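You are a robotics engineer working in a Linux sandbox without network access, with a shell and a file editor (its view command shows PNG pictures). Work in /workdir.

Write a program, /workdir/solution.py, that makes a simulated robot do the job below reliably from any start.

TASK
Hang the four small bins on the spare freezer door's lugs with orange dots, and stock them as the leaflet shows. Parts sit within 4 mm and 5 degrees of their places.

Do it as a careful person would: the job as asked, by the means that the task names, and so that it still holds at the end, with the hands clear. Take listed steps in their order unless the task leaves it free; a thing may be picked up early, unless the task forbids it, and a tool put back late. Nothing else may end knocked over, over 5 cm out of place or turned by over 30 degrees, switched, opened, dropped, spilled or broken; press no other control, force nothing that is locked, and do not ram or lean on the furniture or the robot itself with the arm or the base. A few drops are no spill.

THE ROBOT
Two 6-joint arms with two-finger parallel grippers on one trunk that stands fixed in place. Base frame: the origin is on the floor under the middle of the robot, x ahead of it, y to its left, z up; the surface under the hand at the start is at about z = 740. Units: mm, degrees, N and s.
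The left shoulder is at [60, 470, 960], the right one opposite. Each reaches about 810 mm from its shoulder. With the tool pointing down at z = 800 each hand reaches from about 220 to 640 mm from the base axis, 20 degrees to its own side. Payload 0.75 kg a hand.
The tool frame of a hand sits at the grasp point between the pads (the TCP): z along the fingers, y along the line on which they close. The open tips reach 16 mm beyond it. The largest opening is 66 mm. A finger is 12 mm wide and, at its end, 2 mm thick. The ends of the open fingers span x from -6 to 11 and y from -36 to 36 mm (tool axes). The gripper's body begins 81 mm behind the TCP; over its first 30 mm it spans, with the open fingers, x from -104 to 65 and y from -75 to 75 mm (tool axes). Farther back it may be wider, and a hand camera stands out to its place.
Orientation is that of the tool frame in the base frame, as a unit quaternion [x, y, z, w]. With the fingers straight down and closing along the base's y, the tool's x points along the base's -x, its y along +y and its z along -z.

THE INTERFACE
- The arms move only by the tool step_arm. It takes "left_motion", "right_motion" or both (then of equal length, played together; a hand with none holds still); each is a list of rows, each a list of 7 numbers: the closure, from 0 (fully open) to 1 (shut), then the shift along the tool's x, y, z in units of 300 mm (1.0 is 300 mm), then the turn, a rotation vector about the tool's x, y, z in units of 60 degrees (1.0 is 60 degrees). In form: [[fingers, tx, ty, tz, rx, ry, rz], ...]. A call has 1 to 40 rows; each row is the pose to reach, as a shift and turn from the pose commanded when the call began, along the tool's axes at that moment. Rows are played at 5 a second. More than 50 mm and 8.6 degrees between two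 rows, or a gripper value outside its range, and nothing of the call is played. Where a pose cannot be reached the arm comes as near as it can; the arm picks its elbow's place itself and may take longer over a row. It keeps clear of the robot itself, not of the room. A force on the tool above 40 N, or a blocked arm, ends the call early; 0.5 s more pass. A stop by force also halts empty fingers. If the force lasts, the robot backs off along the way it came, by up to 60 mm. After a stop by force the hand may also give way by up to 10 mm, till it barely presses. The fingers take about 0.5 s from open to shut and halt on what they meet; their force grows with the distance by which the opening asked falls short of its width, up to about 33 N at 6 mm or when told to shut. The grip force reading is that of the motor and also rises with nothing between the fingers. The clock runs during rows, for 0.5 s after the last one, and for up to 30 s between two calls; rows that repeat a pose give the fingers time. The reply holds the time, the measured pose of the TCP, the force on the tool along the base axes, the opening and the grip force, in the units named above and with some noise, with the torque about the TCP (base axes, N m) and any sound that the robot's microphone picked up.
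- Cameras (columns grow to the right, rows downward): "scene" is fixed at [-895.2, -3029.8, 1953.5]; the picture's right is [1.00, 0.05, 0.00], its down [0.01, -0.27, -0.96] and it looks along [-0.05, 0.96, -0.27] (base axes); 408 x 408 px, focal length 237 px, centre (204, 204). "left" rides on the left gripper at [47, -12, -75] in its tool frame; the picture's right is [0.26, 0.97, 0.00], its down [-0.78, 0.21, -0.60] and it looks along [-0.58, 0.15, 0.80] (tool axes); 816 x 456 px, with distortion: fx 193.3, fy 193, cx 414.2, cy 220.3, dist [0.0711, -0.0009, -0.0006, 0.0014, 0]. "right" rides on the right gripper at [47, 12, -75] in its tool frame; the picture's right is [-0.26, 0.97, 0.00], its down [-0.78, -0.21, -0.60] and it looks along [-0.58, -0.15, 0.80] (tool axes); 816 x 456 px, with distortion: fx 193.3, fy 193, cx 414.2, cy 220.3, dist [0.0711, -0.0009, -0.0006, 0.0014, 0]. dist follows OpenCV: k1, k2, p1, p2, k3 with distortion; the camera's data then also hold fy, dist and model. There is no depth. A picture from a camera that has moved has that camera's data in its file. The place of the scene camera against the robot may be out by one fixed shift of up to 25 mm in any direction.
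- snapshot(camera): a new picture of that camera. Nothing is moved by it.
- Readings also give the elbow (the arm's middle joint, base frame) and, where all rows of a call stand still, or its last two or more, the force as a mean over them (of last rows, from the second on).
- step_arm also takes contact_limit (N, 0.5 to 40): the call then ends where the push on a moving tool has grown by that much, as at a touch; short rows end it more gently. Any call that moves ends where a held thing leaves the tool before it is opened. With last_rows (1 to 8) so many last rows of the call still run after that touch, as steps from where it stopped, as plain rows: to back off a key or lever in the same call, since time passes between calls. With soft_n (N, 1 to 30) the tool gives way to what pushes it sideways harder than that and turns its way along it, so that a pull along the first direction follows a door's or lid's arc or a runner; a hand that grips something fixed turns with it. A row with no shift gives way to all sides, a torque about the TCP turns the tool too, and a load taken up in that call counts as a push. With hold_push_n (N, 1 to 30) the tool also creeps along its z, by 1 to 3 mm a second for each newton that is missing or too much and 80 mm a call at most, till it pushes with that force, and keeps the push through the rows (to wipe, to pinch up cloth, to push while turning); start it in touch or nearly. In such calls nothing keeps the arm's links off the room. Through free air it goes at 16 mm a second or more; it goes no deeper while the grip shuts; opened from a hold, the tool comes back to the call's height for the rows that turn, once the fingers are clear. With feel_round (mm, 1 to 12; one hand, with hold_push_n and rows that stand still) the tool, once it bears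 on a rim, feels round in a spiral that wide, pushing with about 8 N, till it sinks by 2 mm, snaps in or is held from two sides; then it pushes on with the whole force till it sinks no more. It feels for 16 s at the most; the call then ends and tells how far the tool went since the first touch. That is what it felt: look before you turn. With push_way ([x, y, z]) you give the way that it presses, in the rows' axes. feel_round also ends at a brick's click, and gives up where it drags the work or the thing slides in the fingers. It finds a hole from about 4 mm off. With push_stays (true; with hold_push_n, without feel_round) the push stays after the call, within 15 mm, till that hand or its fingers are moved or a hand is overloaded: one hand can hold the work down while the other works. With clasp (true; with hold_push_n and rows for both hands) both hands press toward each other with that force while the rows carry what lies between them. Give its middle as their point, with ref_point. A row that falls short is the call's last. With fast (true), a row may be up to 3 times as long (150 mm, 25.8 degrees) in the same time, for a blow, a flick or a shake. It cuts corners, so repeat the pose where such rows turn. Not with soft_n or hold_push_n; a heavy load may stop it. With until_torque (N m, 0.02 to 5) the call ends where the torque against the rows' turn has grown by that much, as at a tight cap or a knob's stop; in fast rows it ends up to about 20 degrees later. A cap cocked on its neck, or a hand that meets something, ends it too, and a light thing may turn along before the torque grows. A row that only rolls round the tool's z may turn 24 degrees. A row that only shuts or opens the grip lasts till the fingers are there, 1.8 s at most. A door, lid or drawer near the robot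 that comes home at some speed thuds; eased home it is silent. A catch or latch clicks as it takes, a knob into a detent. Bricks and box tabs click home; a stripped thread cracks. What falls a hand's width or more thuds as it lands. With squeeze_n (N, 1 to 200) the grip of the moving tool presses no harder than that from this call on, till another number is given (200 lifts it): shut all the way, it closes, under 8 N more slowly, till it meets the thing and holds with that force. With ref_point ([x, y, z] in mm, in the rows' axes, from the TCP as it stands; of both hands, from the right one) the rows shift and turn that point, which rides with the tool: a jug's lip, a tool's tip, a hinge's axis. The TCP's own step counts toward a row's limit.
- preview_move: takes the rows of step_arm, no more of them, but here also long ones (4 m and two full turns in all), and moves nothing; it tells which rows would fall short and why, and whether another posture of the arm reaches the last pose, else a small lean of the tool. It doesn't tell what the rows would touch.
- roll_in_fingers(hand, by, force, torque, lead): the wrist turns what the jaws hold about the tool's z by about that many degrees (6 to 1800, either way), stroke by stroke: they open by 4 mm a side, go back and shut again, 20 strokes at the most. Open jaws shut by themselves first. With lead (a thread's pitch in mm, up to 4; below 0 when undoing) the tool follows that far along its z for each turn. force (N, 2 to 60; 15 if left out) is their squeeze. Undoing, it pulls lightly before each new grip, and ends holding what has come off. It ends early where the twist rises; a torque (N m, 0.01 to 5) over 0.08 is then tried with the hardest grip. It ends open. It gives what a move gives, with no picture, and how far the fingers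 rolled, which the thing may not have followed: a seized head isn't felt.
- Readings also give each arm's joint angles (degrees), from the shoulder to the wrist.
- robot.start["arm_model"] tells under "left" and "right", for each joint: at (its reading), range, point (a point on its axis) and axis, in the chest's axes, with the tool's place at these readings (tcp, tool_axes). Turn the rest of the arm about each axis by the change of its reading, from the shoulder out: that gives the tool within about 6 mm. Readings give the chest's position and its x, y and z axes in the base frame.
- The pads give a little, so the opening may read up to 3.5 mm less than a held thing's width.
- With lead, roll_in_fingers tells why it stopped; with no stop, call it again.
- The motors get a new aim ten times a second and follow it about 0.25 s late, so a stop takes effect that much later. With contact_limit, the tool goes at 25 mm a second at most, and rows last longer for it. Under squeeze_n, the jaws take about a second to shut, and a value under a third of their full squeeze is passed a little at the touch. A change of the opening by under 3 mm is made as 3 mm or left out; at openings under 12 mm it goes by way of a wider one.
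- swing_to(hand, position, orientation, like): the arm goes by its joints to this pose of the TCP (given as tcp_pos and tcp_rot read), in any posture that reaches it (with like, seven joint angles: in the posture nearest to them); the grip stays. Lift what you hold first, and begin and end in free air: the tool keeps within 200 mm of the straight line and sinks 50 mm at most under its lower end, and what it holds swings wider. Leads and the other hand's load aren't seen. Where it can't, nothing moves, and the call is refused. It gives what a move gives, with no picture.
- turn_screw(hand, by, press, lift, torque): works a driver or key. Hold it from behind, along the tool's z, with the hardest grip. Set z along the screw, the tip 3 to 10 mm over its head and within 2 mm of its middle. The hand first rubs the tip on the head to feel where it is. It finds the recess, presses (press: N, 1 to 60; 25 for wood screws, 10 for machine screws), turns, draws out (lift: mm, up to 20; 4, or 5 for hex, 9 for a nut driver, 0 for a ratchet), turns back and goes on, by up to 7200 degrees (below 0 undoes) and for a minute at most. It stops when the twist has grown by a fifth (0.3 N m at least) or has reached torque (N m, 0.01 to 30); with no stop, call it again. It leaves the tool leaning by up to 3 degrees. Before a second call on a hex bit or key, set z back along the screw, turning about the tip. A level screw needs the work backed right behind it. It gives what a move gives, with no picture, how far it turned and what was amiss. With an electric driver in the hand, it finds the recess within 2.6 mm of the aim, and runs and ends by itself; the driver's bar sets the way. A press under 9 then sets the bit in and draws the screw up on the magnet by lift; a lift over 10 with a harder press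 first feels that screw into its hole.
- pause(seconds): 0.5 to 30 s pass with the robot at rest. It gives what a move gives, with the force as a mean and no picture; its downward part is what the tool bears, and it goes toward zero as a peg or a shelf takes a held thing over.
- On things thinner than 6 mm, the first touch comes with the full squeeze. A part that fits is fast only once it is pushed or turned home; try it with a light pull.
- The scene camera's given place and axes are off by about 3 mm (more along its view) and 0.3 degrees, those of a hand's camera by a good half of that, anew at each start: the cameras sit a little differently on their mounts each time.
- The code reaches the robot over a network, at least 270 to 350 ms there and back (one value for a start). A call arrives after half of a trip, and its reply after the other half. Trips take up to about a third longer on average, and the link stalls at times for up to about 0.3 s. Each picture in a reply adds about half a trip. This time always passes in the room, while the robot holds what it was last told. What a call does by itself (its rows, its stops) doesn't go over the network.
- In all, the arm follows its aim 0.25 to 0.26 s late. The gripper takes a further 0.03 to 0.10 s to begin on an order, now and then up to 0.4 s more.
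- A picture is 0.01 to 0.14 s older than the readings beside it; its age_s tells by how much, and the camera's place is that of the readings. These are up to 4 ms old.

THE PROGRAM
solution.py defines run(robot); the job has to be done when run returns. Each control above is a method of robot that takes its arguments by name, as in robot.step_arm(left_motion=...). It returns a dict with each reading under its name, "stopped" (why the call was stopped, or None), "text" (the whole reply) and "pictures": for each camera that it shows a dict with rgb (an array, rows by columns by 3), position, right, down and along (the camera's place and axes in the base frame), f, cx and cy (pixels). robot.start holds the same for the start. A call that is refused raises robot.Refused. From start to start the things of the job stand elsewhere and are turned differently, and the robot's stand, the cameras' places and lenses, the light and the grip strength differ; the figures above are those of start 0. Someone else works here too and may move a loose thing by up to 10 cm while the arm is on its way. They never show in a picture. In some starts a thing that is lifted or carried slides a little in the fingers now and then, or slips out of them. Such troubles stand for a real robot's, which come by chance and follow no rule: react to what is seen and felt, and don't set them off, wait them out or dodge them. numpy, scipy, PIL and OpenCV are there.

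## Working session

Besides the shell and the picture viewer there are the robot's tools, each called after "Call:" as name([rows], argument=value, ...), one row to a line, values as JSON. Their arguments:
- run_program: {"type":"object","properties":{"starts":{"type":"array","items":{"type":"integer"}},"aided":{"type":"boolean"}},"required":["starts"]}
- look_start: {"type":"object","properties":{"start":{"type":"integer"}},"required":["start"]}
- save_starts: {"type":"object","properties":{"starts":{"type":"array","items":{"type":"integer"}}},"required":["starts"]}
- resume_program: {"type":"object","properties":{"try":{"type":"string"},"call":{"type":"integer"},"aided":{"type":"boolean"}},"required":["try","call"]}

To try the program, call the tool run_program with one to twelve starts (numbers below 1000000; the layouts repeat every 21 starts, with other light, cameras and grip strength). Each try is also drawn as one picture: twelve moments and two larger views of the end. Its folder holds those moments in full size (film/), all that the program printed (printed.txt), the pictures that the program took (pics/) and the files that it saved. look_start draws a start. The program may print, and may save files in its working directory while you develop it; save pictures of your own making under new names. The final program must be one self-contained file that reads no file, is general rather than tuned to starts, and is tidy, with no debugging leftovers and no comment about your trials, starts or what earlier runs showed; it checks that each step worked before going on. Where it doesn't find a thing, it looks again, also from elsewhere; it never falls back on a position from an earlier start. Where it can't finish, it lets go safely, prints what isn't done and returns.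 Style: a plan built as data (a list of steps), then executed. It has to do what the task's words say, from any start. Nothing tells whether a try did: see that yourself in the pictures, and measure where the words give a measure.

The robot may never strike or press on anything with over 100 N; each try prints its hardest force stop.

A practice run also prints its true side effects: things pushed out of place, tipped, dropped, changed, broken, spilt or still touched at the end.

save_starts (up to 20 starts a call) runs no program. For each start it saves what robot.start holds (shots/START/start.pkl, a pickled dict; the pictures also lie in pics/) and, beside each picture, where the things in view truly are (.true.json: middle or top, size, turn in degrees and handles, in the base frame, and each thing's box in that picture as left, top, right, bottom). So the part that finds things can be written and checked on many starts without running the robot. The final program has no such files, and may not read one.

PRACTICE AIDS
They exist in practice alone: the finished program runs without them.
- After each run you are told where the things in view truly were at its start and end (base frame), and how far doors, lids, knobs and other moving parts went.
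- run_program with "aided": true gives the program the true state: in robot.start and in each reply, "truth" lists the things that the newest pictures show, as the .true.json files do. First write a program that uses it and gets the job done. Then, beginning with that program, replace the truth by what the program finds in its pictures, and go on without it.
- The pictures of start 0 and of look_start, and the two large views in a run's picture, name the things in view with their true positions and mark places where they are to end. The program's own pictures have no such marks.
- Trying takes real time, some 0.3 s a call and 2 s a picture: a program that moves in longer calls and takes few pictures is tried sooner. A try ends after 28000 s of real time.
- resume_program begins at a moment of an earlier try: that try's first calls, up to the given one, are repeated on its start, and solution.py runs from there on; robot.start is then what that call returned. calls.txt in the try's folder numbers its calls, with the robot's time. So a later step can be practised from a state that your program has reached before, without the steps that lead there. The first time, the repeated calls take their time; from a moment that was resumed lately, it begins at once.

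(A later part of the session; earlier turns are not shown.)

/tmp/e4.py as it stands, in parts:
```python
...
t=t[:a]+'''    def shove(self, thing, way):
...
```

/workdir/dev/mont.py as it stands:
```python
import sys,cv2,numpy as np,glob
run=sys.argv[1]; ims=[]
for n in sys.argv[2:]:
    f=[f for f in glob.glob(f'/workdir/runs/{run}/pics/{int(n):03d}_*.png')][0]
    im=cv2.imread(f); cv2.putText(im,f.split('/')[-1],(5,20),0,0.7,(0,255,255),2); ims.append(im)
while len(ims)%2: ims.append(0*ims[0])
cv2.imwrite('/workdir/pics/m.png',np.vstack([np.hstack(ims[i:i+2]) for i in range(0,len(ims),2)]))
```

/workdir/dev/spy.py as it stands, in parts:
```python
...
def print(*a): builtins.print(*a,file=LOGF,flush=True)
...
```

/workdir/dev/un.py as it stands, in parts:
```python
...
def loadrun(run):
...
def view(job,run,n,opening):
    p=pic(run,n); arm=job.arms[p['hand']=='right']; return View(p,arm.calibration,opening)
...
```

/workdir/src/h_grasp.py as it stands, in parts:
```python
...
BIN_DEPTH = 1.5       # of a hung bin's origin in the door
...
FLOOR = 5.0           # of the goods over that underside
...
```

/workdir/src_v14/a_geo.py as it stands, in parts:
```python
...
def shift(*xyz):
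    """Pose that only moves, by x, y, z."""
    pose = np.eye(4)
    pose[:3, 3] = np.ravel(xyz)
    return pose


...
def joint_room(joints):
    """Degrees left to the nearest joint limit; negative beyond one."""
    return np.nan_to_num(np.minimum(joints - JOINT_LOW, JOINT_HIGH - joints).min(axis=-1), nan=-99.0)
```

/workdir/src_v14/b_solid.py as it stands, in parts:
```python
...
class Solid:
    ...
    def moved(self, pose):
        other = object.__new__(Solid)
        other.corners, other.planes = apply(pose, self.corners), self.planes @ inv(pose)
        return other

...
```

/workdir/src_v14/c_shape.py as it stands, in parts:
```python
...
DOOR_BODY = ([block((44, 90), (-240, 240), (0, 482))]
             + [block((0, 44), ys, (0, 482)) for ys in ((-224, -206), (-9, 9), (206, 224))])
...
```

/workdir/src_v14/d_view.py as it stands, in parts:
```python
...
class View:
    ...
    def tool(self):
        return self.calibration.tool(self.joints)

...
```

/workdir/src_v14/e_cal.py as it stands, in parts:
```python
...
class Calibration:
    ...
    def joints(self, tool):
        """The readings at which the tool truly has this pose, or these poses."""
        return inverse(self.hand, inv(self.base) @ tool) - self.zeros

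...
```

View /workdir/pics/m.png

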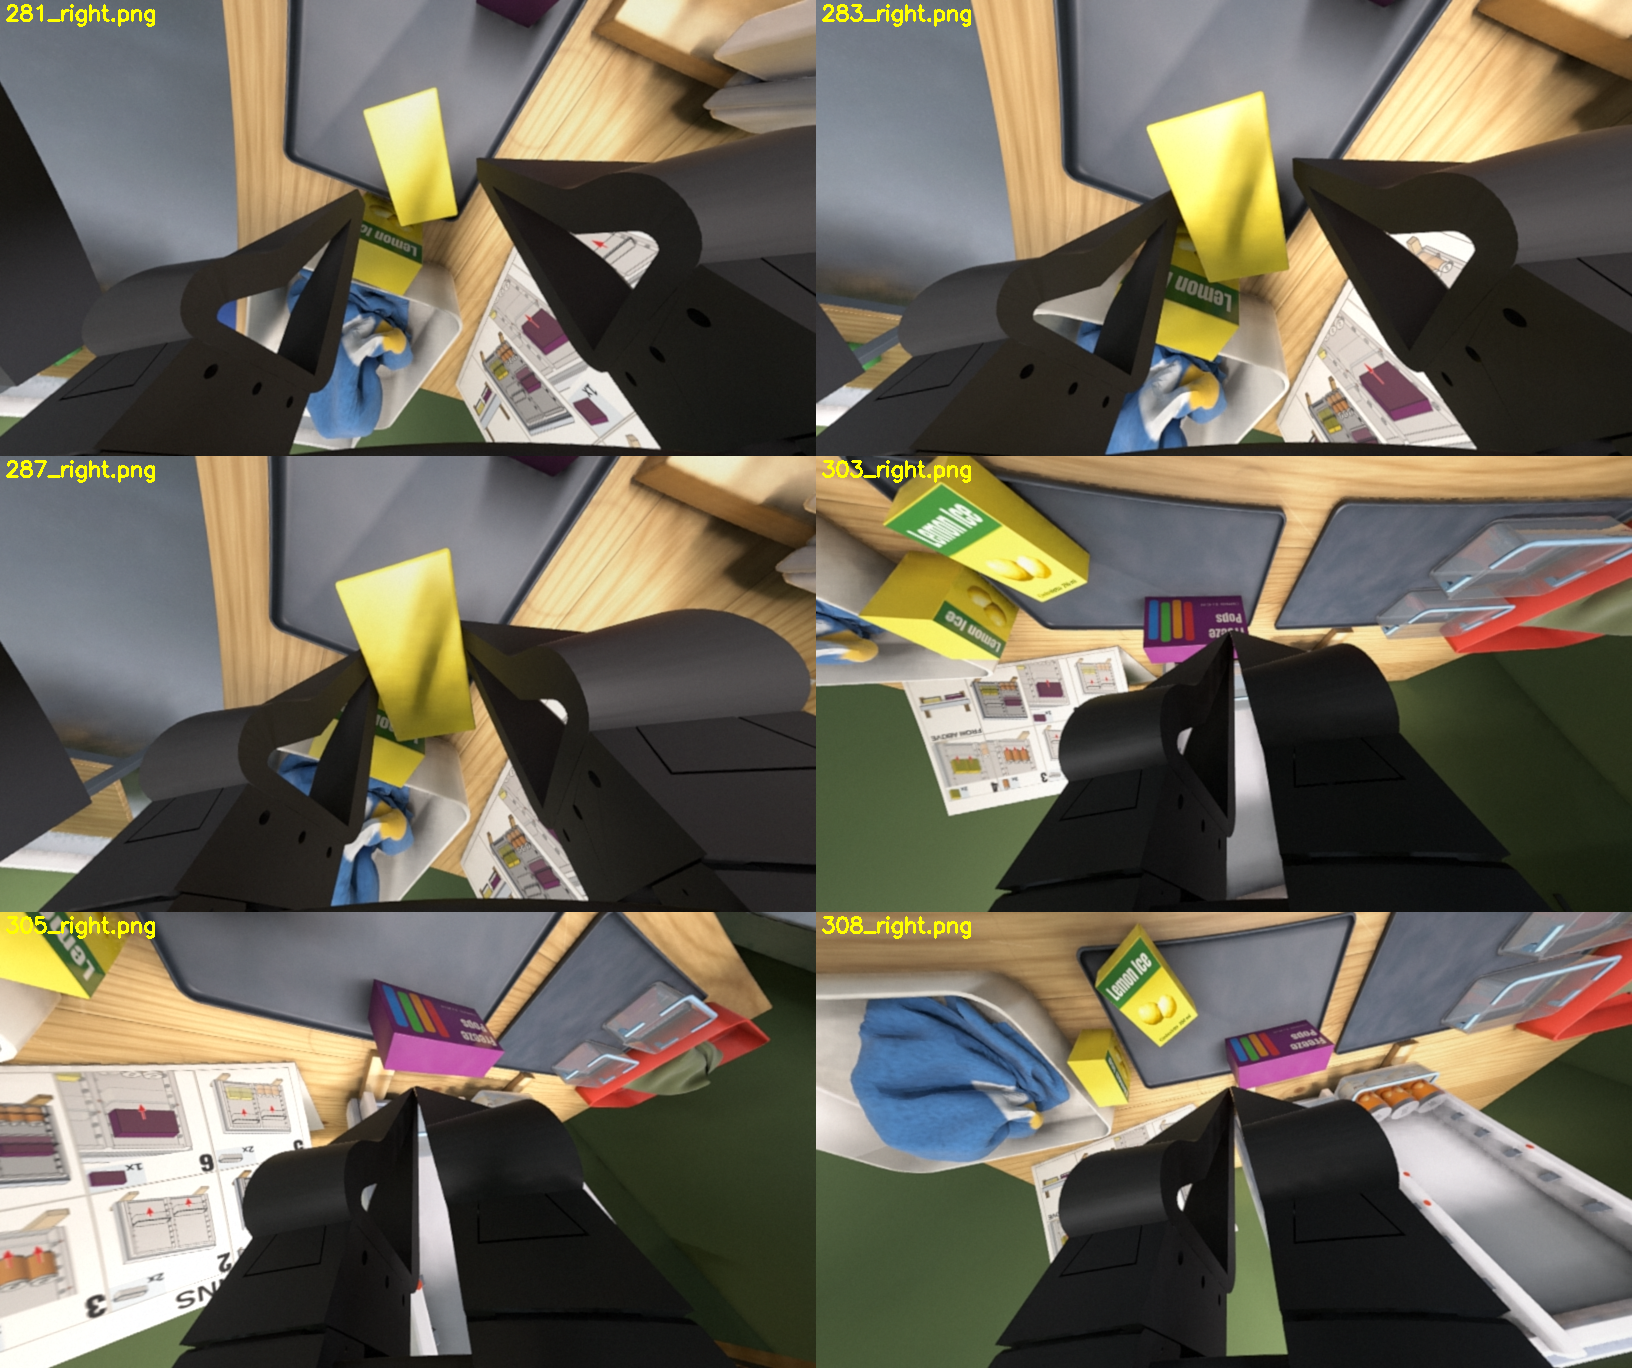

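```bash
cd /workdir; for d in runs/0[345]*; do n=$(grep -c "left the tool" $d/printed.txt 2>/dev/null); if [ "$n" != "0" ]; then echo "$(basename $d): $(grep 'left the tool' $d/printed.txt | cut -c1-95 | tr '\n' '|') => $(tail -1 $d/printed.txt | cut -c1-60)"; fi; done; ls runs | wc -l; ls runs | awk -F_ '{print $1}' | uniq -c | tail -25 | tr '\n' ' '
```

```text
031_start17:  => 
048_start0:  => 
050_start20: To stand the right carton in the lower right bin: the left arm was stopped: stopped in row 9 (l| => Not done: stand the right carton in the lower right bin.
050_start49: To hang the upper right bin: the left arm was stopped: stopped in row 4 (left hand): the held t| => Not done: hang the upper right bin; stand the box in the upp
050_start51: To hang the upper left bin: the left arm was stopped: stopped in row 8 (left hand): the held th|To stand the box in the upper left bin: the left arm was stopped: stopped in row 5 (left hand):| => All bins are hung and stocked.
050_start54: To stand the right carton in the lower right bin: the left arm was stopped: stopped in row 7 (l| => All bins are hung and stocked.
055_start57: To hang the lower right bin: the left arm was stopped: stopped in row 6 (left hand): the held t| => All bins are hung and stocked.
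055_start58: To hang the upper right bin: the left arm was stopped: stopped in row 8 (left hand): the held t| => All bins are hung and stocked.
055_start59: To stand the box in the upper left bin: the left arm was stopped: stopped in row 4 (left hand):| => Not done: stand the box in the upper left bin.
055_start61: To hang the upper right bin: the left arm was stopped: stopped in row 8 (left hand): the held t| => All bins are hung and stocked.
055_start62: To stand the left carton in the lower right bin: the right arm was stopped: stopped in row 9 (r| => Not done: stand the right carton in the lower right bin; han
183
      8 030       1 031       6 032       1 033       1 034       1 035       1 036       6 037       1 038       4 039       1 040       1 041       4 042       6 043       6 044       4 045       6 046      12 047       1 048      12 049      12 050       4 051       1 053       8 054       6 055 grep: runs/031_start17/printed.txt: No such file or directory
tail: cannot open 'runs/031_start17/printed.txt' for reading: No such file or directory
grep: runs/048_start0/printed.txt: No such file or directory
tail: cannot open 'runs/048_start0/printed.txt' for reading: No such file or directory
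```

```bash
cd /workdir; for d in runs/*; do f=$d/printed.txt; [ -f $d/log.txt ] && f=$d/log.txt; [ -f $f ] || continue; n=$(grep -c "left the tool" $f); if [ "$n" != "0" ]; then echo "$(basename $d): $(grep 'left the tool' $f | cut -c1-60 | tr '\n' '|')"; fi; done; for r in 050_start20 050_start54 050_start51; do echo == $r; cat runs/$r/printed.txt | cut -c1-200; done
```

```text
016_start12: <run_path>.Trouble: the right arm was stopped: stopped in ro|
022_start12:    STOP step_arm stopped in row 14 (left hand): the held thi|<run_path>.Trouble: the left arm was stopped: stopped in row|
027_start0:    STOP step_arm stopped in row 5 (left hand): the held thin|   TEXT 42 ['stopped in row 5 (left hand): the held thing le|To hang the lower right bin: the left arm was stopped: stopp|<run_path>.Trouble: the left arm was stopped: stopped in row|
027_start12:    STOP step_arm stopped in row 11 (left hand): the held thi|   TEXT 11 ['stopped in row 11 (left hand): the held thing l|To hang the lower left bin: the left arm was stopped: stoppe|<run_path>.Trouble: the left arm was stopped: stopped in row|
028_start0:    STOP step_arm stopped in row 13 (left hand): the held thi|   TEXT 95 ['stopped in row 13 (left hand): the held thing l|To hang the lower right bin: the left arm was stopped: stopp|
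029_start12:    STOP step_arm stopped in row 8 (left hand): the held thin|   TEXT 91 ['stopped in row 8 (left hand): the held thing le|To hang the lower right bin: the left arm was stopped: stopp|   STOP step_arm stopped in row 15 (left hand): the held thi|   TEXT 423 ['heard: thud', 'stopped in row 15 (left hand): |To stand the left carton in the lower right bin: the left ar|
029_start6:    STOP step_arm stopped in row 10 (left hand): the held thi|   TEXT 265 ['heard: thud', 'stopped in row 10 (left hand): |To stand the left carton in the lower right bin: the left ar|   STOP step_arm stopped in row 10 (left hand): the held thi|   TEXT 382 ['stopped in row 10 (left hand): the held thing |To stand the left carton in the lower right bin: the left ar|
030_start16:    STOP step_arm stopped in row 6 (left hand): the held thin|   TEXT 133 ['stopped in row 6 (left hand): the held thing l|To stand the left can in the lower left bin: the left arm wa|
030_start2:    STOP step_arm stopped in row 6 (right hand): the held thi|   TEXT 231 ['stopped in row 6 (right hand): the held thing |To stand the left carton in the lower right bin: the right a|
030_start5:    STOP step_arm stopped in row 12 (left hand): the held thi|   TEXT 394 ['stopped in row 12 (left hand): the held thing |To hang the upper right bin: the left arm was stopped: stopp|
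032_start12:    STOP step_arm stopped in row 10 (right hand): the held th|   TEXT 43 ['stopped in row 10 (right hand): the held thing |To stand the left carton in the lower right bin: the right a|
037_start5:    STOP step_arm stopped in row 9 (right hand): the held thi|   TEXT 339 ['stopped in row 9 (right hand): the held thing |To stand the right carton in the lower right bin: the right |   STOP step_arm stopped in row 8 (left hand): the held thin|   TEXT 617 ['heard: thud', 'stopped in row 8 (left hand): t|To stand the box in the upper left bin: the left arm was sto|
037_start7:    STOP step_arm stopped in row 6 (left hand): the held thin|   TEXT 392 ['stopped in row 6 (left hand): the held thing l|To stand the right can in the lower left bin: the left arm w|
039_start0:    STOP step_arm stopped in row 20 (left hand): the held thi|   TEXT 41 ['heard: thud', 'stopped in row 20 (left hand): t|To stand the box in the upper left bin: the left arm was sto|
042_start0:    STOP step_arm stopped in row 6 (left hand): the held thin|   TEXT 122 ['stopped in row 6 (left hand): the held thing l|TROUBLE the left arm was stopped: stopped in row 6 (left han|
042_start12:    STOP step_arm stopped in row 11 (left hand): the held thi|   TEXT 125 ['heard: thud', 'stopped in row 11 (left hand): |TROUBLE the left arm was stopped: stopped in row 11 (left ha|
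043_start1:    STOP step_arm stopped in row 7 (left hand): the held thin|   TEXT 466 ['stopped in row 7 (left hand): the held thing l|To stand the box in the upper left bin: the left arm was sto|
043_start10:    STOP step_arm stopped in row 17 (left hand): the held thi|   TEXT 109 ['stopped in row 17 (left hand): the held thing |To hang the lower right bin: the left arm was stopped: stopp|   STOP step_arm stopped in row 11 (left hand): the held thi|   TEXT 563 ['heard: thud, thud', 'stopped in row 11 (left h|To stand the box in the upper left bin: the left arm was sto|
043_start4:    STOP step_arm stopped in row 10 (left hand): the held thi|   TEXT 224 ['stopped in row 10 (left hand): the held thing |To stand the left carton in the lower right bin: the left ar|
044_start13:    STOP step_arm stopped in row 15 (left hand): the held thi|   TEXT 599 ['heard: thud', 'stopped in row 15 (left hand): |To hang the upper right bin: the left arm was stopped: stopp|   STOP step_arm stopped in row 19 (left hand): the held thi|   TEXT 634 ['heard: thud', 'stopped in row 19 (left hand): |To hang the upper right bin: the left arm was stopped: stopp|
046_start10:    STOP step_arm stopped in row 12 (left hand): the held thi|   TEXT 560 ['stopped in row 12 (left hand): the held thing |To hang the upper left bin: the left arm was stopped: stoppe|
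046_start13:    STOP step_arm stopped in row 6 (left hand): the held thin|   TEXT 66 ['stopped in row 6 (left hand): the held thing le|To hang the lower left bin: the left arm was stopped: stoppe|
046_start18:    STOP step_arm stopped in row 6 (left hand): the held thin|   TEXT 184 ['stopped in row 6 (left hand): the held thing l|To stand the right can in the lower left bin: the left arm w|
046_start2:    STOP step_arm stopped in row 7 (left hand): the held thin|   TEXT 153 ['stopped in row 7 (left hand): the held thing l|To stand the middle can in the lower left bin: the left arm |
047_start21:    STOP step_arm stopped in row 9 (left hand): the held thin|   TEXT 65 ['stopped in row 9 (left hand): the held thing le|To hang the lower left bin: the left arm was stopped: stoppe|   STOP step_arm stopped in row 6 (left hand): the held thin|   TEXT 237 ['stopped in row 6 (left hand): the held thing l|To stand the right can in the lower left bin: the left arm w|
047_start23:    STOP step_arm stopped in row 12 (left hand): the held thi|   TEXT 610 ['stopped in row 12 (left hand): the held thing |To hang the upper right bin: the left arm was stopped: stopp|
047_start28:    STOP step_arm stopped in row 10 (right hand): the held th|   TEXT 323 ['stopped in row 10 (right hand): the held thing|To stand the right carton in the lower right bin: the right |   STOP step_arm stopped in row 6 (right hand): the held thi|   TEXT 353 ['stopped in row 6 (right hand): the held thing |To stand the right carton in the lower right bin: the right |   STOP step_arm stopped in row 8 (left hand): the held thin|   TEXT 538 ['stopped in row 8 (left hand): the held thing l|To stand the box in the upper left bin: the left arm was sto|
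047_start38:    STOP step_arm stopped in row 7 (left hand): the held thin|   TEXT 254 ['stopped in row 7 (left hand): the held thing l|To stand the left carton in the lower right bin: the left ar|   STOP step_arm stopped in row 7 (left hand): the held thin|   TEXT 664 ['stopped in row 7 (left hand): the held thing l|To stand the box in the upper left bin: the left arm was sto|
049_start46:    STOP step_arm stopped in row 5 (right hand): the held thi|   TEXT 242 ['stopped in row 5 (right hand): the held thing |To stand the left carton in the lower right bin: the right a|
049_start47:    STOP step_arm stopped in row 7 (left hand): the held thin|   TEXT 285 ['stopped in row 7 (left hand): the held thing l|To stand the left carton in the lower right bin: the left ar|
050_start20: To stand the right carton in the lower right bin: the left a|
050_start49: To hang the upper right bin: the left arm was stopped: stopp|
050_start51: To hang the upper left bin: the left arm was stopped: stoppe|To stand the box in the upper left bin: the left arm was sto|
050_start54: To stand the right carton in the lower right bin: the left a|
054_start20:    STOP step_arm stopped in row 6 (left hand): the held thin|   TEXT 374 ['stopped in row 6 (left hand): the held thing l|To stand the right carton in the lower right bin: the left a|
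054_start24:    STOP step_arm stopped in row 6 (left hand): the held thin|   TEXT 627 ['stopped in row 6 (left hand): the held thing l|To stand the box in the upper left bin: the left arm was sto|
055_start57: To hang the lower right bin: the left arm was stopped: stopp|
055_start58: To hang the upper right bin: the left arm was stopped: stopp|
055_start59: To stand the box in the upper left bin: the left arm was sto|
055_start61: To hang the upper right bin: the left arm was stopped: stopp|
055_start62: To stand the left carton in the lower right bin: the right a|
== 050_start20
To hang the lower right bin: the bin is not where it should be.
To stand the right carton in the lower right bin: the left arm was stopped: stopped in row 9 (left hand): the held thing left the tool; the commanded pose is now the measured one.
To stand the right carton in the lower right bin: no fingertip reaches the carton.
To stand the right carton in the lower right bin: no fingertip reaches the carton.
To stand the right carton in the lower right bin: no fingertip reaches the carton.
To stand the right carton in the lower right bin: no fingertip reaches the carton.
To stand the right carton in the lower right bin: no fingertip reaches the carton.
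To stand the right carton in the lower right bin: no fingertip reaches the carton.
To stand the right carton in the lower right bin: no fingertip reaches the carton.
Not done: stand the right carton in the lower right bin.
== 050_start54
To stand the right carton in the lower right bin: the left arm was stopped: stopped in row 7 (left hand): the held thing left the tool; the commanded pose is now the measured one.
All bins are hung and stocked.
== 050_start51
To hang the upper left bin: the bin has moved.
To hang the upper left bin: the left arm was stopped: stopped in row 8 (left hand): the held thing left the tool; the commanded pose is now the measured one.
To stand the box in the upper left bin: the box sits badly in the fingers.
To stand the box in the upper left bin: the left arm was stopped: stopped in row 5 (left hand): the held thing left the tool; the commanded pose is now the measured one.
All bins are hung and stocked.
```

```bash
cd /workdir; cat runs/055_start59/printed.txt | cut -c1-220; sed -n 575,700p runs/055_start59/calls.txt | awk '{printf "%s:%s:%s ", $1,$2,substr($4,1,4)}'; echo; ls runs/055_start59/pics | grep png | awk -F_ '$1>=630 && $1<=760' | tr '\n' ' '
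```

```text
To stand the right carton in the lower right bin: no fingertip reaches the carton.
To stand the right carton in the lower right bin: no fingertip reaches the carton.
To stand the right carton in the lower right bin: no fingertip reaches the carton.
To stand the right carton in the lower right bin: no fingertip reaches the carton.
To stand the box in the upper left bin: the left arm was stopped: stopped in row 3 (left hand): the force on the tool passed its limit at 40 N (the readings are from after the stop); the commanded pose is now the measure
To stand the box in the upper left bin: the box sits badly in the fingers.
To stand the box in the upper left bin: the left arm was stopped: stopped in row 4 (left hand): the held thing left the tool; the commanded pose is now the measured one.
To stand the box in the upper left bin: no loose box is in sight.
To stand the box in the upper left bin: no loose box is in sight.
To stand the box in the upper left bin: no loose box is in sight.
To stand the box in the upper left bin: no loose box is in sight.
To stand the box in the upper left bin: no loose box is in sight.
To stand the box in the upper left bin: no loose box is in sight.
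Giving up: could not stand the box in the upper left bin.
Not done: stand the box in the upper left bin.
575:1400.4:step 576:1407.5:step 577:1407.8:snap 578:1411.3:step 579:1411.6:snap 580:1413.9:step 581:1417.3:step 582:1421.2:step 583:1421.5:snap 584:1423.9:step 585:1431.3:step 586:1431.6:snap 587:1435.7:step 588:1439.1:step 589:1442.2:step 590:1444.0:step 591:1444.3:snap 592:1446.6:step 593:1448.4:step 594:1450.3:step 595:1453.3:step 596:1455.6:step 597:1455.9:snap 598:1459.0:step 599:1459.3:snap 600:1461.5:step 601:1463.6:step 602:1465.6:step 603:1467.4:step 604:1469.3:step 605:1471.3:step 606:1473.2:step 607:1476.4:step 608:1478.4:step 609:1478.7:snap 610:1481.2:step 611:1483.2:step 612:1485.3:step 613:1487.3:step 614:1487.7:snap 615:1490.0:step 616:1491.8:step 617:1495.6:step 618:1497.8:step 619:1498.2:snap 620:1501.4:step 621:1503.4:step 622:1505.5:step 623:1507.5:step 624:1509.3:step 625:1511.2:step 626:1513.0:step 627:1513.4:snap 628:1515.7:step 629:1517.5:step 630:1519.3:step 631:1521.2:step 632:1523.2:step 633:1525.0:step 634:1526.8:step 635:1530.6:step 636:1532.6:step 637:1533.0:snap 638:1535.3:step 639:1537.1:step 640:1537.5:snap 641:1539.9:step 642:1541.7:step 643:1543.8:step 644:1545.6:step 645:1547.7:step 646:1549.7:step 647:1551.7:step 648:1555.4:step 649:1557.2:step 650:1557.5:snap 651:1559.8:step 652:1561.8:step 653:1563.9:step 654:1565.7:step 655:1567.7:step 656:1569.8:step 657:1571.8:step 658:1572.2:snap 659:1574.5:step 660:1576.5:step 661:1578.5:step 662:1580.7:step 663:1582.7:step 664:1584.1:step 665:1585.2:swin 666:1587.4:step 667:1596.2:step 668:1605.2:step 669:1607.2:step 670:1607.5:snap 671:1614.2:step 672:1617.4:step 673:1619.5:step 674:1621.3:step 675:1623.1:step 676:1625.0:step 677:1626.8:step 678:1630.3:step 679:1632.3:step 680:1634.3:step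 681:1638.0:step 682:1638.3:snap 683:1642.8:step 684:1649.3:step 685:1651.1:step 686:1651.5:snap 687:1656.5:step 688:1656.8:snap 689:1660.4:step 690:1660.7:snap 691:1664.6:step 692:1670.0:step 693:1670.3:snap 694:1674.8:step 695:1675.1:snap 696:1678.7:step 697:1679.0:snap 698:1682.2:step 699:1682.5:snap 700:1690.8:step 
632_left.png 635_left.png 637_left.png 641_left.png 644_left.png 649_left.png 655_left.png 657_left.png 668_left.png 673_left.png 678_left.png 686_left.png 696_left.png 699_left.png 710_left.png 718_left.png 730_left.png 743_left.png 747_left.png 749_left.png 751_left.png 754_right.png 756_right.png 758_right.png 760_right.png 
```

```bash
cd /workdir; cat src/d_view.py | sed -n 1,145p; cat dev/spy.py | head -120
```

```text
from c_shape import *

# ---------------------------------------------------------------- pictures

CLEAR_ROWS = 420    # the hand's body hides the rows below


def eye_pose(picture):
    left, _, right = np.linalg.svd(np.c_[picture["right"], picture["down"], picture["along"]])
    pose = shift(picture["position"])
    pose[:3, :3] = left @ right
    return pose


def sample(image, pixels):
    """Values of an image of bytes between its pixels, from 0 to 1."""
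    grid = pixels.reshape(-1, 2).astype(np.float32)
    grid = np.pad(grid, ((0, -len(grid) % 512 or 512), (0, 0))).reshape(-1, 512, 2)
    values = cv2.remap(image, grid, None, cv2.INTER_LINEAR, borderMode=cv2.BORDER_REPLICATE)
    values = values.reshape((-1,) + image.shape[2:])[:pixels.size // 2]
    return values.reshape(pixels.shape[:-1] + image.shape[2:]) / np.float32(255)


class View:
    """A picture of a hand camera, placed by the calibration of its arm."""

    def __init__(self, picture, calibration, opening):
        self.calibration, self.opening = calibration, opening
        self.image = cv2.GaussianBlur(picture["rgb"], (0, 0), 0.7)
        self.focus = np.array([picture["f"], picture["fy"]])
        self.centre = np.array([picture["cx"], picture["cy"]]) - 0.5
        self.distortion = np.asarray(picture["dist"], float)
        self.joints = calibration.readings(picture)
        self.dots, self.whites = self.find_dots(picture["rgb"])

    @property
    def tool(self):
        return self.calibration.tool(self.joints)

    @property
    def pose(self):
        placed = self.calibration.placed
        if self not in placed:
            placed[self] = self.calibration.camera(self.joints)
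        return placed[self]

    def pixels(self, local):
        """Pixels of points in the camera's frame; far outside for points it cannot see."""
        depth = np.maximum(local[..., 2], 1e-3)
        x, y = local[..., 0] / depth, local[..., 1] / depth
        k1, k2, p1, p2, _ = self.distortion
        r = np.minimum(x * x + y * y, 12)
        gain = 1 + r * (k1 + k2 * r)
        bent = np.stack([x * gain + 2 * p1 * x * y + p2 * (r + 2 * x * x),
                         y * gain + 2 * p2 * x * y + p1 * (r + 2 * y * y)], axis=-1)
        return np.clip(bent, -20, 20) * self.focus + self.centre

    def project(self, points):
        return self.pixels(apply(inv(self.pose), points))

    def rays(self, pixels):
        """Directions of pixels in the camera's frame."""
        bent = (pixels - self.centre) / self.focus
        straight = bent
        for _ in range(12):
            seen = (self.pixels(np.c_[straight, np.ones(len(bent))]) - self.centre) / self.focus
            straight = straight + 0.6 * (bent - seen)
        return unit(np.c_[straight, np.ones(len(bent))])

    def clear(self):
        """Image that is white where neither the fingers nor the hand's body are in the way."""
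        height, width = self.image.shape[:2]
        grid = np.stack(np.meshgrid(np.arange(1.5, width, 4), np.arange(1.5, height, 4)), axis=-1)
        eye = self.calibration.eye
        far = apply(eye, 300 * self.rays(grid.reshape(-1, 2)))
        hidden = np.any([part.moved(pose).hides(eye[:3, 3], far, 1.2)
                         for pose in finger_poses(self.opening) for part in FINGER], axis=0)
        clear = cv2.resize(np.uint8(255) * ~hidden.reshape(grid.shape[:2]), (width, height))
        clear[:2] = clear[CLEAR_ROWS:] = clear[:, :2] = clear[:, -2:] = 0
        return clear

    def colours(self, pixels):
        """The colours of pixels, with the door's white as 1."""
        return sample(self.image, pixels) * 255 / self.calibration.white

    def tints(self):
        """Images of how well each pixel has each tint. Glare may hide blue or yellow."""
        planes = np.array(cv2.split(self.image), np.float32)
        glare = ramp(planes, 240, 250)
        planes /= self.calibration.white[:, None, None]
        sheen = np.maximum(glare, ramp(planes, 0.98, 1.08))
        light = planes.max(axis=0) + 0.06
        red, green, blue = planes / light
        tints = {
            BLUE: np.maximum(ramp(np.minimum(green, blue) - red, 0.06, 0.13) * ramp(light, 0.2, 0.35)
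                             * ramp(blue - green, -0.06, 0), 0.5 * glare[1] * glare[2]),
            ORANGE: ramp(red - green, 0.2, 0.3) * ramp(green - blue, 0.1, 0.2),
            YELLOW: np.maximum(ramp(2 * green - red - blue, 0.22, 0.4) * ramp(green - red, 0.12, 0.05),
                               0.5 * sheen[0] * sheen[1]),
            GREEN: ramp(green - red, 0, 0.12) * ramp(green - blue, 0.1, 0.2),
            PURPLE: ramp(np.minimum(red, blue) - green, 0.1, 0.22),
            GREY: ramp(abs(red - green) + abs(green - blue), 0.35, 0.2)}
        return [(255 * tints[tint]).astype(np.uint8) for tint in sorted(tints)]

    def tint(self, tints, pixels):
        """How well the pixels have their tints, one tint for each along the first axis."""
        values = np.zeros(pixels.shape[:-1])
        for tint in np.unique(tints):
            values[tints == tint] = sample(self.tints[int(tint)], pixels[tints == tint])
        return values

    def shows(self, points, solids=()):
        """Which points are in the picture, clear of the hand and in front of the solids."""
        seen, eye = sample(self.clear, self.project(points)) > 0.7, self.pose[:3, 3]
        for solid in solids:
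            seen[seen] = ~solid.hides(eye, points[seen], 0.5)
        return seen

    @staticmethod
    def find_dots(rgb):
        """Middles of the orange spots that lie on a pale ground, and the colours of that ground."""
        image = cv2.GaussianBlur(rgb[:CLEAR_ROWS].astype(np.float32), (0, 0), 0.6) + 1
        red, green, blue = np.moveaxis(image, -1, 0)
        orange = (red > 1.3 * green) & (red > 1.4 * blue) & (red > 30) & (green > 0.8 * blue)
        _, labels, boxes, _ = cv2.connectedComponentsWithStats(orange.astype(np.uint8))
        dots, whites = [], []
        for label, (x, y, wide, high, area) in enumerate(boxes):
            if not (max(3, 0.35 * wide * high) < area < 1500 and 4 < x < image.shape[1] - wide - 4
                    and 4 < y < CLEAR_ROWS - high - 4):
                continue
            window = np.s_[y - 4:y + high + 4, x - 4:x + wide + 4]
            spot = (labels[window] == label).astype(np.uint8)
            near, around = (cv2.dilate(spot, np.ones((size, size))) > 0 for size in (5, 7))
            ground = image[window][around & ~near]
            white = np.median(ground, axis=0)
            if white[2] < 0.7 * white[0] or (ground.max(axis=1) < 0.35 * white.max()).mean() > 0.02:
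                continue
            strength = (image[window] / white) @ [1, -0.5, -0.5]
            weights = ramp(strength / np.percentile(strength[spot > 0], 75), 0.15, 0.85) * near
            if weights.sum() > 1:
                dots.append([np.average(axis, weights=weights) for axis in np.mgrid[window][::-1]])
                whites.append(white)
        return np.reshape(dots, (-1, 2)), np.reshape(whites, (-1, 3))
import traceback,builtins
LOGF=open('log.txt','w')
def print(*a): builtins.print(*a,file=LOGF,flush=True)
LIMIT=3000; PEEK=True; MEAS=[]; SNAPS=[]
class Spy:
    def __init__(s,r): s.r=r; s.start=r.start; s.Refused=r.Refused; s.truth=r.start.get('truth'); s.t=0; s.n=0; s.pic=None; s.prev=None
    job=None; told=set()
    def watch(s,truth):
        if not s.job or not truth or not s.job.things: return
        held=[a.held for a in s.job.arms if a.held]
        for t in true_things(truth):
            c=np.array(t.raw['centre'])+GAUGE; ds=[norm(apply(u.pose,u.shape.middle[:3,3])-c) for u in s.job.things if u.shape is t.shape]+[norm(apply(a.tool@a.hold,a.held.shape.middle[:3,3])-c) for a in s.job.arms if a.held]
            if ds and min(ds)>9 and s.job.door is not None and (key:=tuple(c//3)) not in s.told and not s.told.add(key): print('   WATCH',s.n,t.shape.name,c-GAUGE,t.raw['yaw'],t.raw['tilt'],f'{min(ds):.0f}')
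    def __getattr__(s,k):
        f=getattr(s.r,k)
        def call(**kw):
            if s.t>LIMIT: raise TimeoutError
            x=f(**kw); s.t=x.get('t',s.t); s.n+=1
            if k=='snapshot': s.truth=x.get('truth'); s.pic=x['pictures'][kw['camera']]; SNAPS.append(dict(n=s.n,hand=kw['camera'],pic=packpic(s.pic),truth=s.truth,reply={a:b for a,b in x.items() if a not in('pictures','truth')},prev=s.prev))
            else: s.prev={a:b for a,b in x.items() if a not in('pictures','truth')}
            if k=='snapshot': s.watch(x.get('truth'))
            if x.get('stopped'): print('   STOP',k,x['stopped'])
            snd=[l for l in x.get('text','').split('\n') if not l.startswith(('t:','left_','right_','chest','taken','left joints allow','right joints allow'))]
            if snd: print('   TEXT',s.n,snd)
            return x
        return call
GAUGE=np.zeros(3)
def terr(truth,thing):
    ts=[t for t in true_things(truth) if t.shape is thing.shape]
    if not ts: return None,'unseen'
    m=apply(thing.pose,thing.shape.middle[:3,3])-GAUGE; t=min(ts,key=lambda t:norm(np.array(t.raw['centre'])-m)); r=t.raw
    sym=thing.shape.symmetry; dy=((heading_of(thing.pose)-r['yaw']-90+sym/2)%sym-sym/2) if sym else 0
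    return t,f"true{np.array(r['centre'],float)} yaw{(r['yaw']+180)%180-90:.0f} tilt{r['tilt']}/{r['foot_top_z'][1]-r['foot_top_z'][0]-thing.shape.size[2]:.0f} err{m-r['centre']} dyaw{dy:.1f} tilt{tilt_of(thing.pose):.1f}"
def caldict(a): return {k:v for k,v in a.calibration.__dict__.items() if k!='placed'}
def packpic(p): return dict(p,rgb=cv2.imencode('.png',p['rgb'])[1])
def instrument(spy):
    f0=Fit.__init__; FITS=[]
    def finit(self,*a,**k): f0(self,*a,**k); FITS[:]=FITS[-1:]+[self]
    Fit.__init__=finit
    m0=Job.measure
    def measure(self,arm,thing,spread,*a,**k):
        import sys
        tag=sys._getframe(1+(sys._getframe(1).f_code.co_name=='glance')).f_code.co_name+('-nb' if 'least' in k else ''); guess=arm.tool@arm.hold if thing is arm.held else thing.pose; fit=None
        try:
            r=m0(self,arm,thing,spread,*a,**k); fit=[f for f in FITS if f.pose is thing.pose][0]; return r
        finally:
            print(f' {spy.n} {tag}',terr(spy.truth,thing)[1],f'e{fit.edges:.2f} c{fit.colour:.2f} n{fit.seen:.0f}' if fit else 'FAILED',f'op{arm.opening}',f'd{r:.1f}' if fit else '')
            MEAS.append(dict(n=spy.n,tag=tag,hand=arm.hand,opening=arm.opening,pic=SNAPS[-1]['pic'],truth=spy.truth,shape=thing.shape.name,guess=guess,pose=thing.pose,held=thing is arm.held,spread=spread,cal=caldict(arm),door=self.door,others=[(t.shape.name,t.pose) for t in self.things if t is not thing]))
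    Job.measure=measure
    s0=Arm.settle
    def settle(self,goal,*a,**k):
        n=spy.n; r=s0(self,goal,*a,**k)
        if spy.n-n>2 or r>1.5: print(f'   settle {spy.n-n} tries miss {r:.1f}',self.tool[:3,3]-goal[:3,3],'bias',self.bias)
        return r
    Arm.settle=settle
    t0=Arm.route
    def route(self,goal,solids,margin):
        t=time.time(); p=t0(self,goal,solids,margin)
        if p is None or margin<24 or time.time()-t>2: print(f'   route m{margin}',None if p is None else len(p),f'{time.time()-t:.1f}s')
        return p
    Arm.route=route
    p0=Job.pick
    def pick(self,m,*a,**k):
        g=m.grasp.pose; print(f'  move {m.arm.hand} v{m.value:.1f} from{(m.pose[:3,3]-GAUGE)[:2].round()} hd{heading_of(m.pose):.0f} tcp{g[:3,3].round()} z{g[:3,2].round(2)} x{g[:3,0].round(1)}'); return p0(self,m,*a,**k)
    Job.pick=pick
    n0=Job.find
    def find(self,views):
        dd=[x['centre'] for s in SNAPS for x in s['truth'] or [] if x['name']=='spare freezer door']
        if dd and not GAUGE.any(): GAUGE[:]=self.door[:3,3]-[dd[0][0]-59,dd[0][1],740]; print('gauge',GAUGE,'door',dd[0],'levels',self.levels.tolist())
        t=time.time(); n0(self,views); print(' find',len(views),'views',len(self.things),f'things {time.time()-t:.0f}s')
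        seen={tuple(x['centre']):x for s in SNAPS[-len(views):] for x in s['truth'] or [] if x['name'] in NAMES}
        for th in self.things:
            if not th.step:
                u,txt=terr(list(seen.values()),th)
                if u is None or th.shape.apart(th.pose,shift(GAUGE)@u.pose)>2: print('   ',th.shape.name,txt)
    Job.find=find
    g0=Arm.grip
    def grip(self,opening,*a,**k):
        import sys
        th=self.held; pk=PEEK and th and th.step and th.shape is not BIN and sys._getframe(1).f_code.co_name=='let_go'
        def show(tag): sn=spy.snapshot(camera=self.hand); u=Thing(th.shape,self.tool@self.hold); print('   ',tag,terr(sn['truth'],u)[1],f'j3 {self.joints[2]:.0f}')
        if pk: show('down')
        g0(self,opening,*a,**k)
        if pk: show('open')
    Arm.grip=grip
    q0=Job.perform
    def perform(self,step):
        n=spy.n
        if self.error(step)[0]>=9: print('#',step.words,f't{spy.t:.0f} call{spy.n}')
        q0(self,step)
        if spy.n>n: STATES[spy.n]=freeze(self)
    Job.perform=perform
    j0=Job.__init__
    def init(self,*a): j0(self,*a); spy.job=self
    Job.__init__=init
STATES={}
def freeze(job):
    return pickle.dumps(dict(gauge=GAUGE,door=job.door,levels=job.levels,span=job.span,grounds=[(g.corners,h) for g,h in job.grounds],things=[(t.shape.name,t.pose,t.home,PLAN.index(t.step) if t.step else None) for t in job.things],
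      arms=[({k:v for k,v in a.__dict__.items() if k in('joints','opening','closure','command','bias','drag','read_tool')},caldict(a)) for a in job.arms]))
def thaw(spy,run,call):
    d=pickle.loads(pickle.load(open(f'/workdir/runs/{run}/states.pkl','rb'))[call]); SH={s.name:s for s in (BIN,CAN,CARTON,BOX)}
    spy.start=dict(pickle.load(open('/workdir/shots/0/start.pkl','rb'))); job=Job(spy,PLAN); spy.n=call; GAUGE[:]=d['gauge']
    job.grounds=[(Solid(c),h) for c,h in d.get('grounds',[])]
    for k in 'door','levels','span': setattr(job,k,d[k])
    for n,p,h,s in d['things']: t=Thing(SH[n],p); t.home=h; t.step=None if s is None else PLAN[s]; job.things.append(t)
    for a,(x,c) in zip(job.arms,d['arms']): a.__dict__.update(x); a.calibration.__dict__.update(c); a.calibration.adopt(a.calibration.values)
    if not job.grounds:
        th=job.things; job.things=[Thing(t.shape,t.home) for t in th]
        st=pickle.load(open(f'/workdir/runs/{run}/snaps.pkl','rb'))[0]; job.things=true_things(st['truth'])
        for t in job.things: t.pose=shift(GAUGE)@t.pose
        job.note_grounds(); job.things=th
    job.sure=True; return job
def dump(spy):
    pickle.dump(MEAS,open('meas.pkl','wb')); pickle.dump(STATES,open('states.pkl','wb'))
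    pickle.dump((dict(spy.r.start,pictures={h:packpic(p) for h,p in spy.r.start['pictures'].items()}),SNAPS),open('snaps.pkl','wb'))
def known_job(robot):
    spy=Spy(robot); instrument(spy); job=Job(spy,PLAN); arms,job.door,s=known(spy); job.arms=list(arms.values()); spy.job=job; job.levels=np.array([[0,4],[1,5]])
    job.things=true_things(robot.start['truth']); ys=np.concatenate([apply(t.pose,t.shape.skin)[:,1] for t in job.things]); job.span=ys.min(),ys.max(); job.sure=True; job.note_grounds()
    return spy,job
_e0=Arm.easiest
```

```bash
cd /workdir/dev; cat > t59.py <<'E'
from un import *
run='055_start59'; job=loadrun(run); arm=job.arms[0]; print('door',job.door[:3,3],job.levels.tolist())
DB=[s.moved(job.door) for s in DOOR_BODY]; placeb=job.door@shift(BIN_DEPTH,107.5,95+4*45-44); place=placeb@shift(0,0,FLOOR)
print('place',place[:3,3])
# box on table
for n in 632,635,637,641,644,649,655,657,668,673,678,686,696,699,710,718,730,743:
    v=view(job,run,n,46.); t=arm.calibration.tool(v.joints)
    print(n,'tool',t[:3,3],t[:3,2].round(2),t[:3,1].round(2),'j',v.joints.round(1), 'room',joint_room(v.joints).round(0))
E
python3 t59.py; cd ..; python3 dev/mont.py 055_start59 637 641 644 649 657 668
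```

```text
door [626. 108. 740.] [[0, 4], [1, 5]]
place [627.5 215.5 976. ]
632 tool [ 574.    86.  1108.2] [ 0.8 -0.  -0.5] [-0.  1. -0.] j [ 47.9  30.1  55.  -46.1  55.5  60.4] room 36.0
635 tool [485.2 -18.6 887.5] [ 0.2 -0.4 -0.9] [-1.  -0.  -0.2] j [ 46.3  44.4  58.7  11.8  47.5 130.3] room 22.0
637 tool [498.  -37.8 844.8] [ 0.2 -0.4 -0.9] [-1.  -0.  -0.2] j [ 46.9  53.2  50.2  10.8  47.1 131. ] room 13.0
641 tool [497.4 -40.1 867.8] [ 0.2 -0.4 -0.9] [-1.  -0.1 -0.2] j [ 46.9  52.   48.2  11.1  50.1 132.1] room 14.0
644 tool [ 541.3  218.  1149.2] [ 0.4 -0.4 -0.8] [-0.9 -0.  -0.5] j [ 22.3  12.1  64.9  14.9  64.9 104.6] room 47.0
649 tool [ 600.5  217.9 1087.5] [ 0.3 -0.4 -0.8] [-0.9 -0.  -0.4] j [ 18.8  27.6  51.5  18.5  69.4 102.8] room 33.0
655 tool [ 603.   216.7 1077.3] [ 0.3 -0.4 -0.8] [-0.9 -0.  -0.3] j [ 18.7  29.   50.7  18.9  70.1 102.7] room 33.0
657 tool [ 602.1  217.5 1082.9] [ 0.3 -0.4 -0.8] [-0.9 -0.  -0.4] j [ 18.7  28.4  50.9  18.7  69.9 102.7] room 33.0
668 tool [ 601.7  216.7 1082.5] [ 0.3 -0.4 -0.8] [-0.9 -0.  -0.3] j [ 18.4  29.2  49.4  19.6  71.5 102.9] room 31.0
673 tool [ 600.   218.7 1088.6] [ 0.3 -0.4 -0.8] [-0.9 -0.  -0.4] j [ 18.5  28.2  50.1  19.   71.1 102.7] room 32.0
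678 tool [ 602.3  216.4 1077.6] [ 0.3 -0.4 -0.8] [-0.9 -0.  -0.3] j [ 18.5  29.5  49.9  19.4  71.1 102.6] room 32.0
686 tool [ 599.8  216.8 1086.8] [ 0.3 -0.4 -0.8] [-0.9 -0.  -0.3] j [ 18.4  28.6  49.8  19.8  71.4 102.4] room 32.0
696 tool [ 600.6  219.7 1084. ] [ 0.3 -0.4 -0.8] [-0.9 -0.  -0.3] j [ 18.2  28.9  49.6  19.7  71.9 102.1] room 32.0
699 tool [ 601.6  218.6 1085.1] [ 0.3 -0.4 -0.8] [-0.9 -0.  -0.3] j [ 18.3  29.2  49.   19.6  72.  102.8] room 31.0
710 tool [ 601.9  221.7 1080.7] [ 0.3 -0.4 -0.8] [-0.9 -0.  -0.3] j [ 18.   29.1  49.9  19.5  71.7 102.2] room 32.0
718 tool [ 603.6  222.9 1081.9] [ 0.3 -0.4 -0.9] [-0.9 -0.  -0.3] j [ 18.1  30.4  47.   18.6  74.  104.1] room 29.0
730 tool [ 534.4  207.2 1165.4] [ 0.5 -0.4 -0.8] [-0.9 -0.  -0.5] j [ 23.7  10.8  64.6  15.   63.8 104.2] room 47.0
743 tool [497.2 257.1 898.4] [ 0.1 -0.5 -0.8] [-1.  -0.  -0.1] j [13.2 22.  97.4 38.4 52.4 81.2] room 40.0
```

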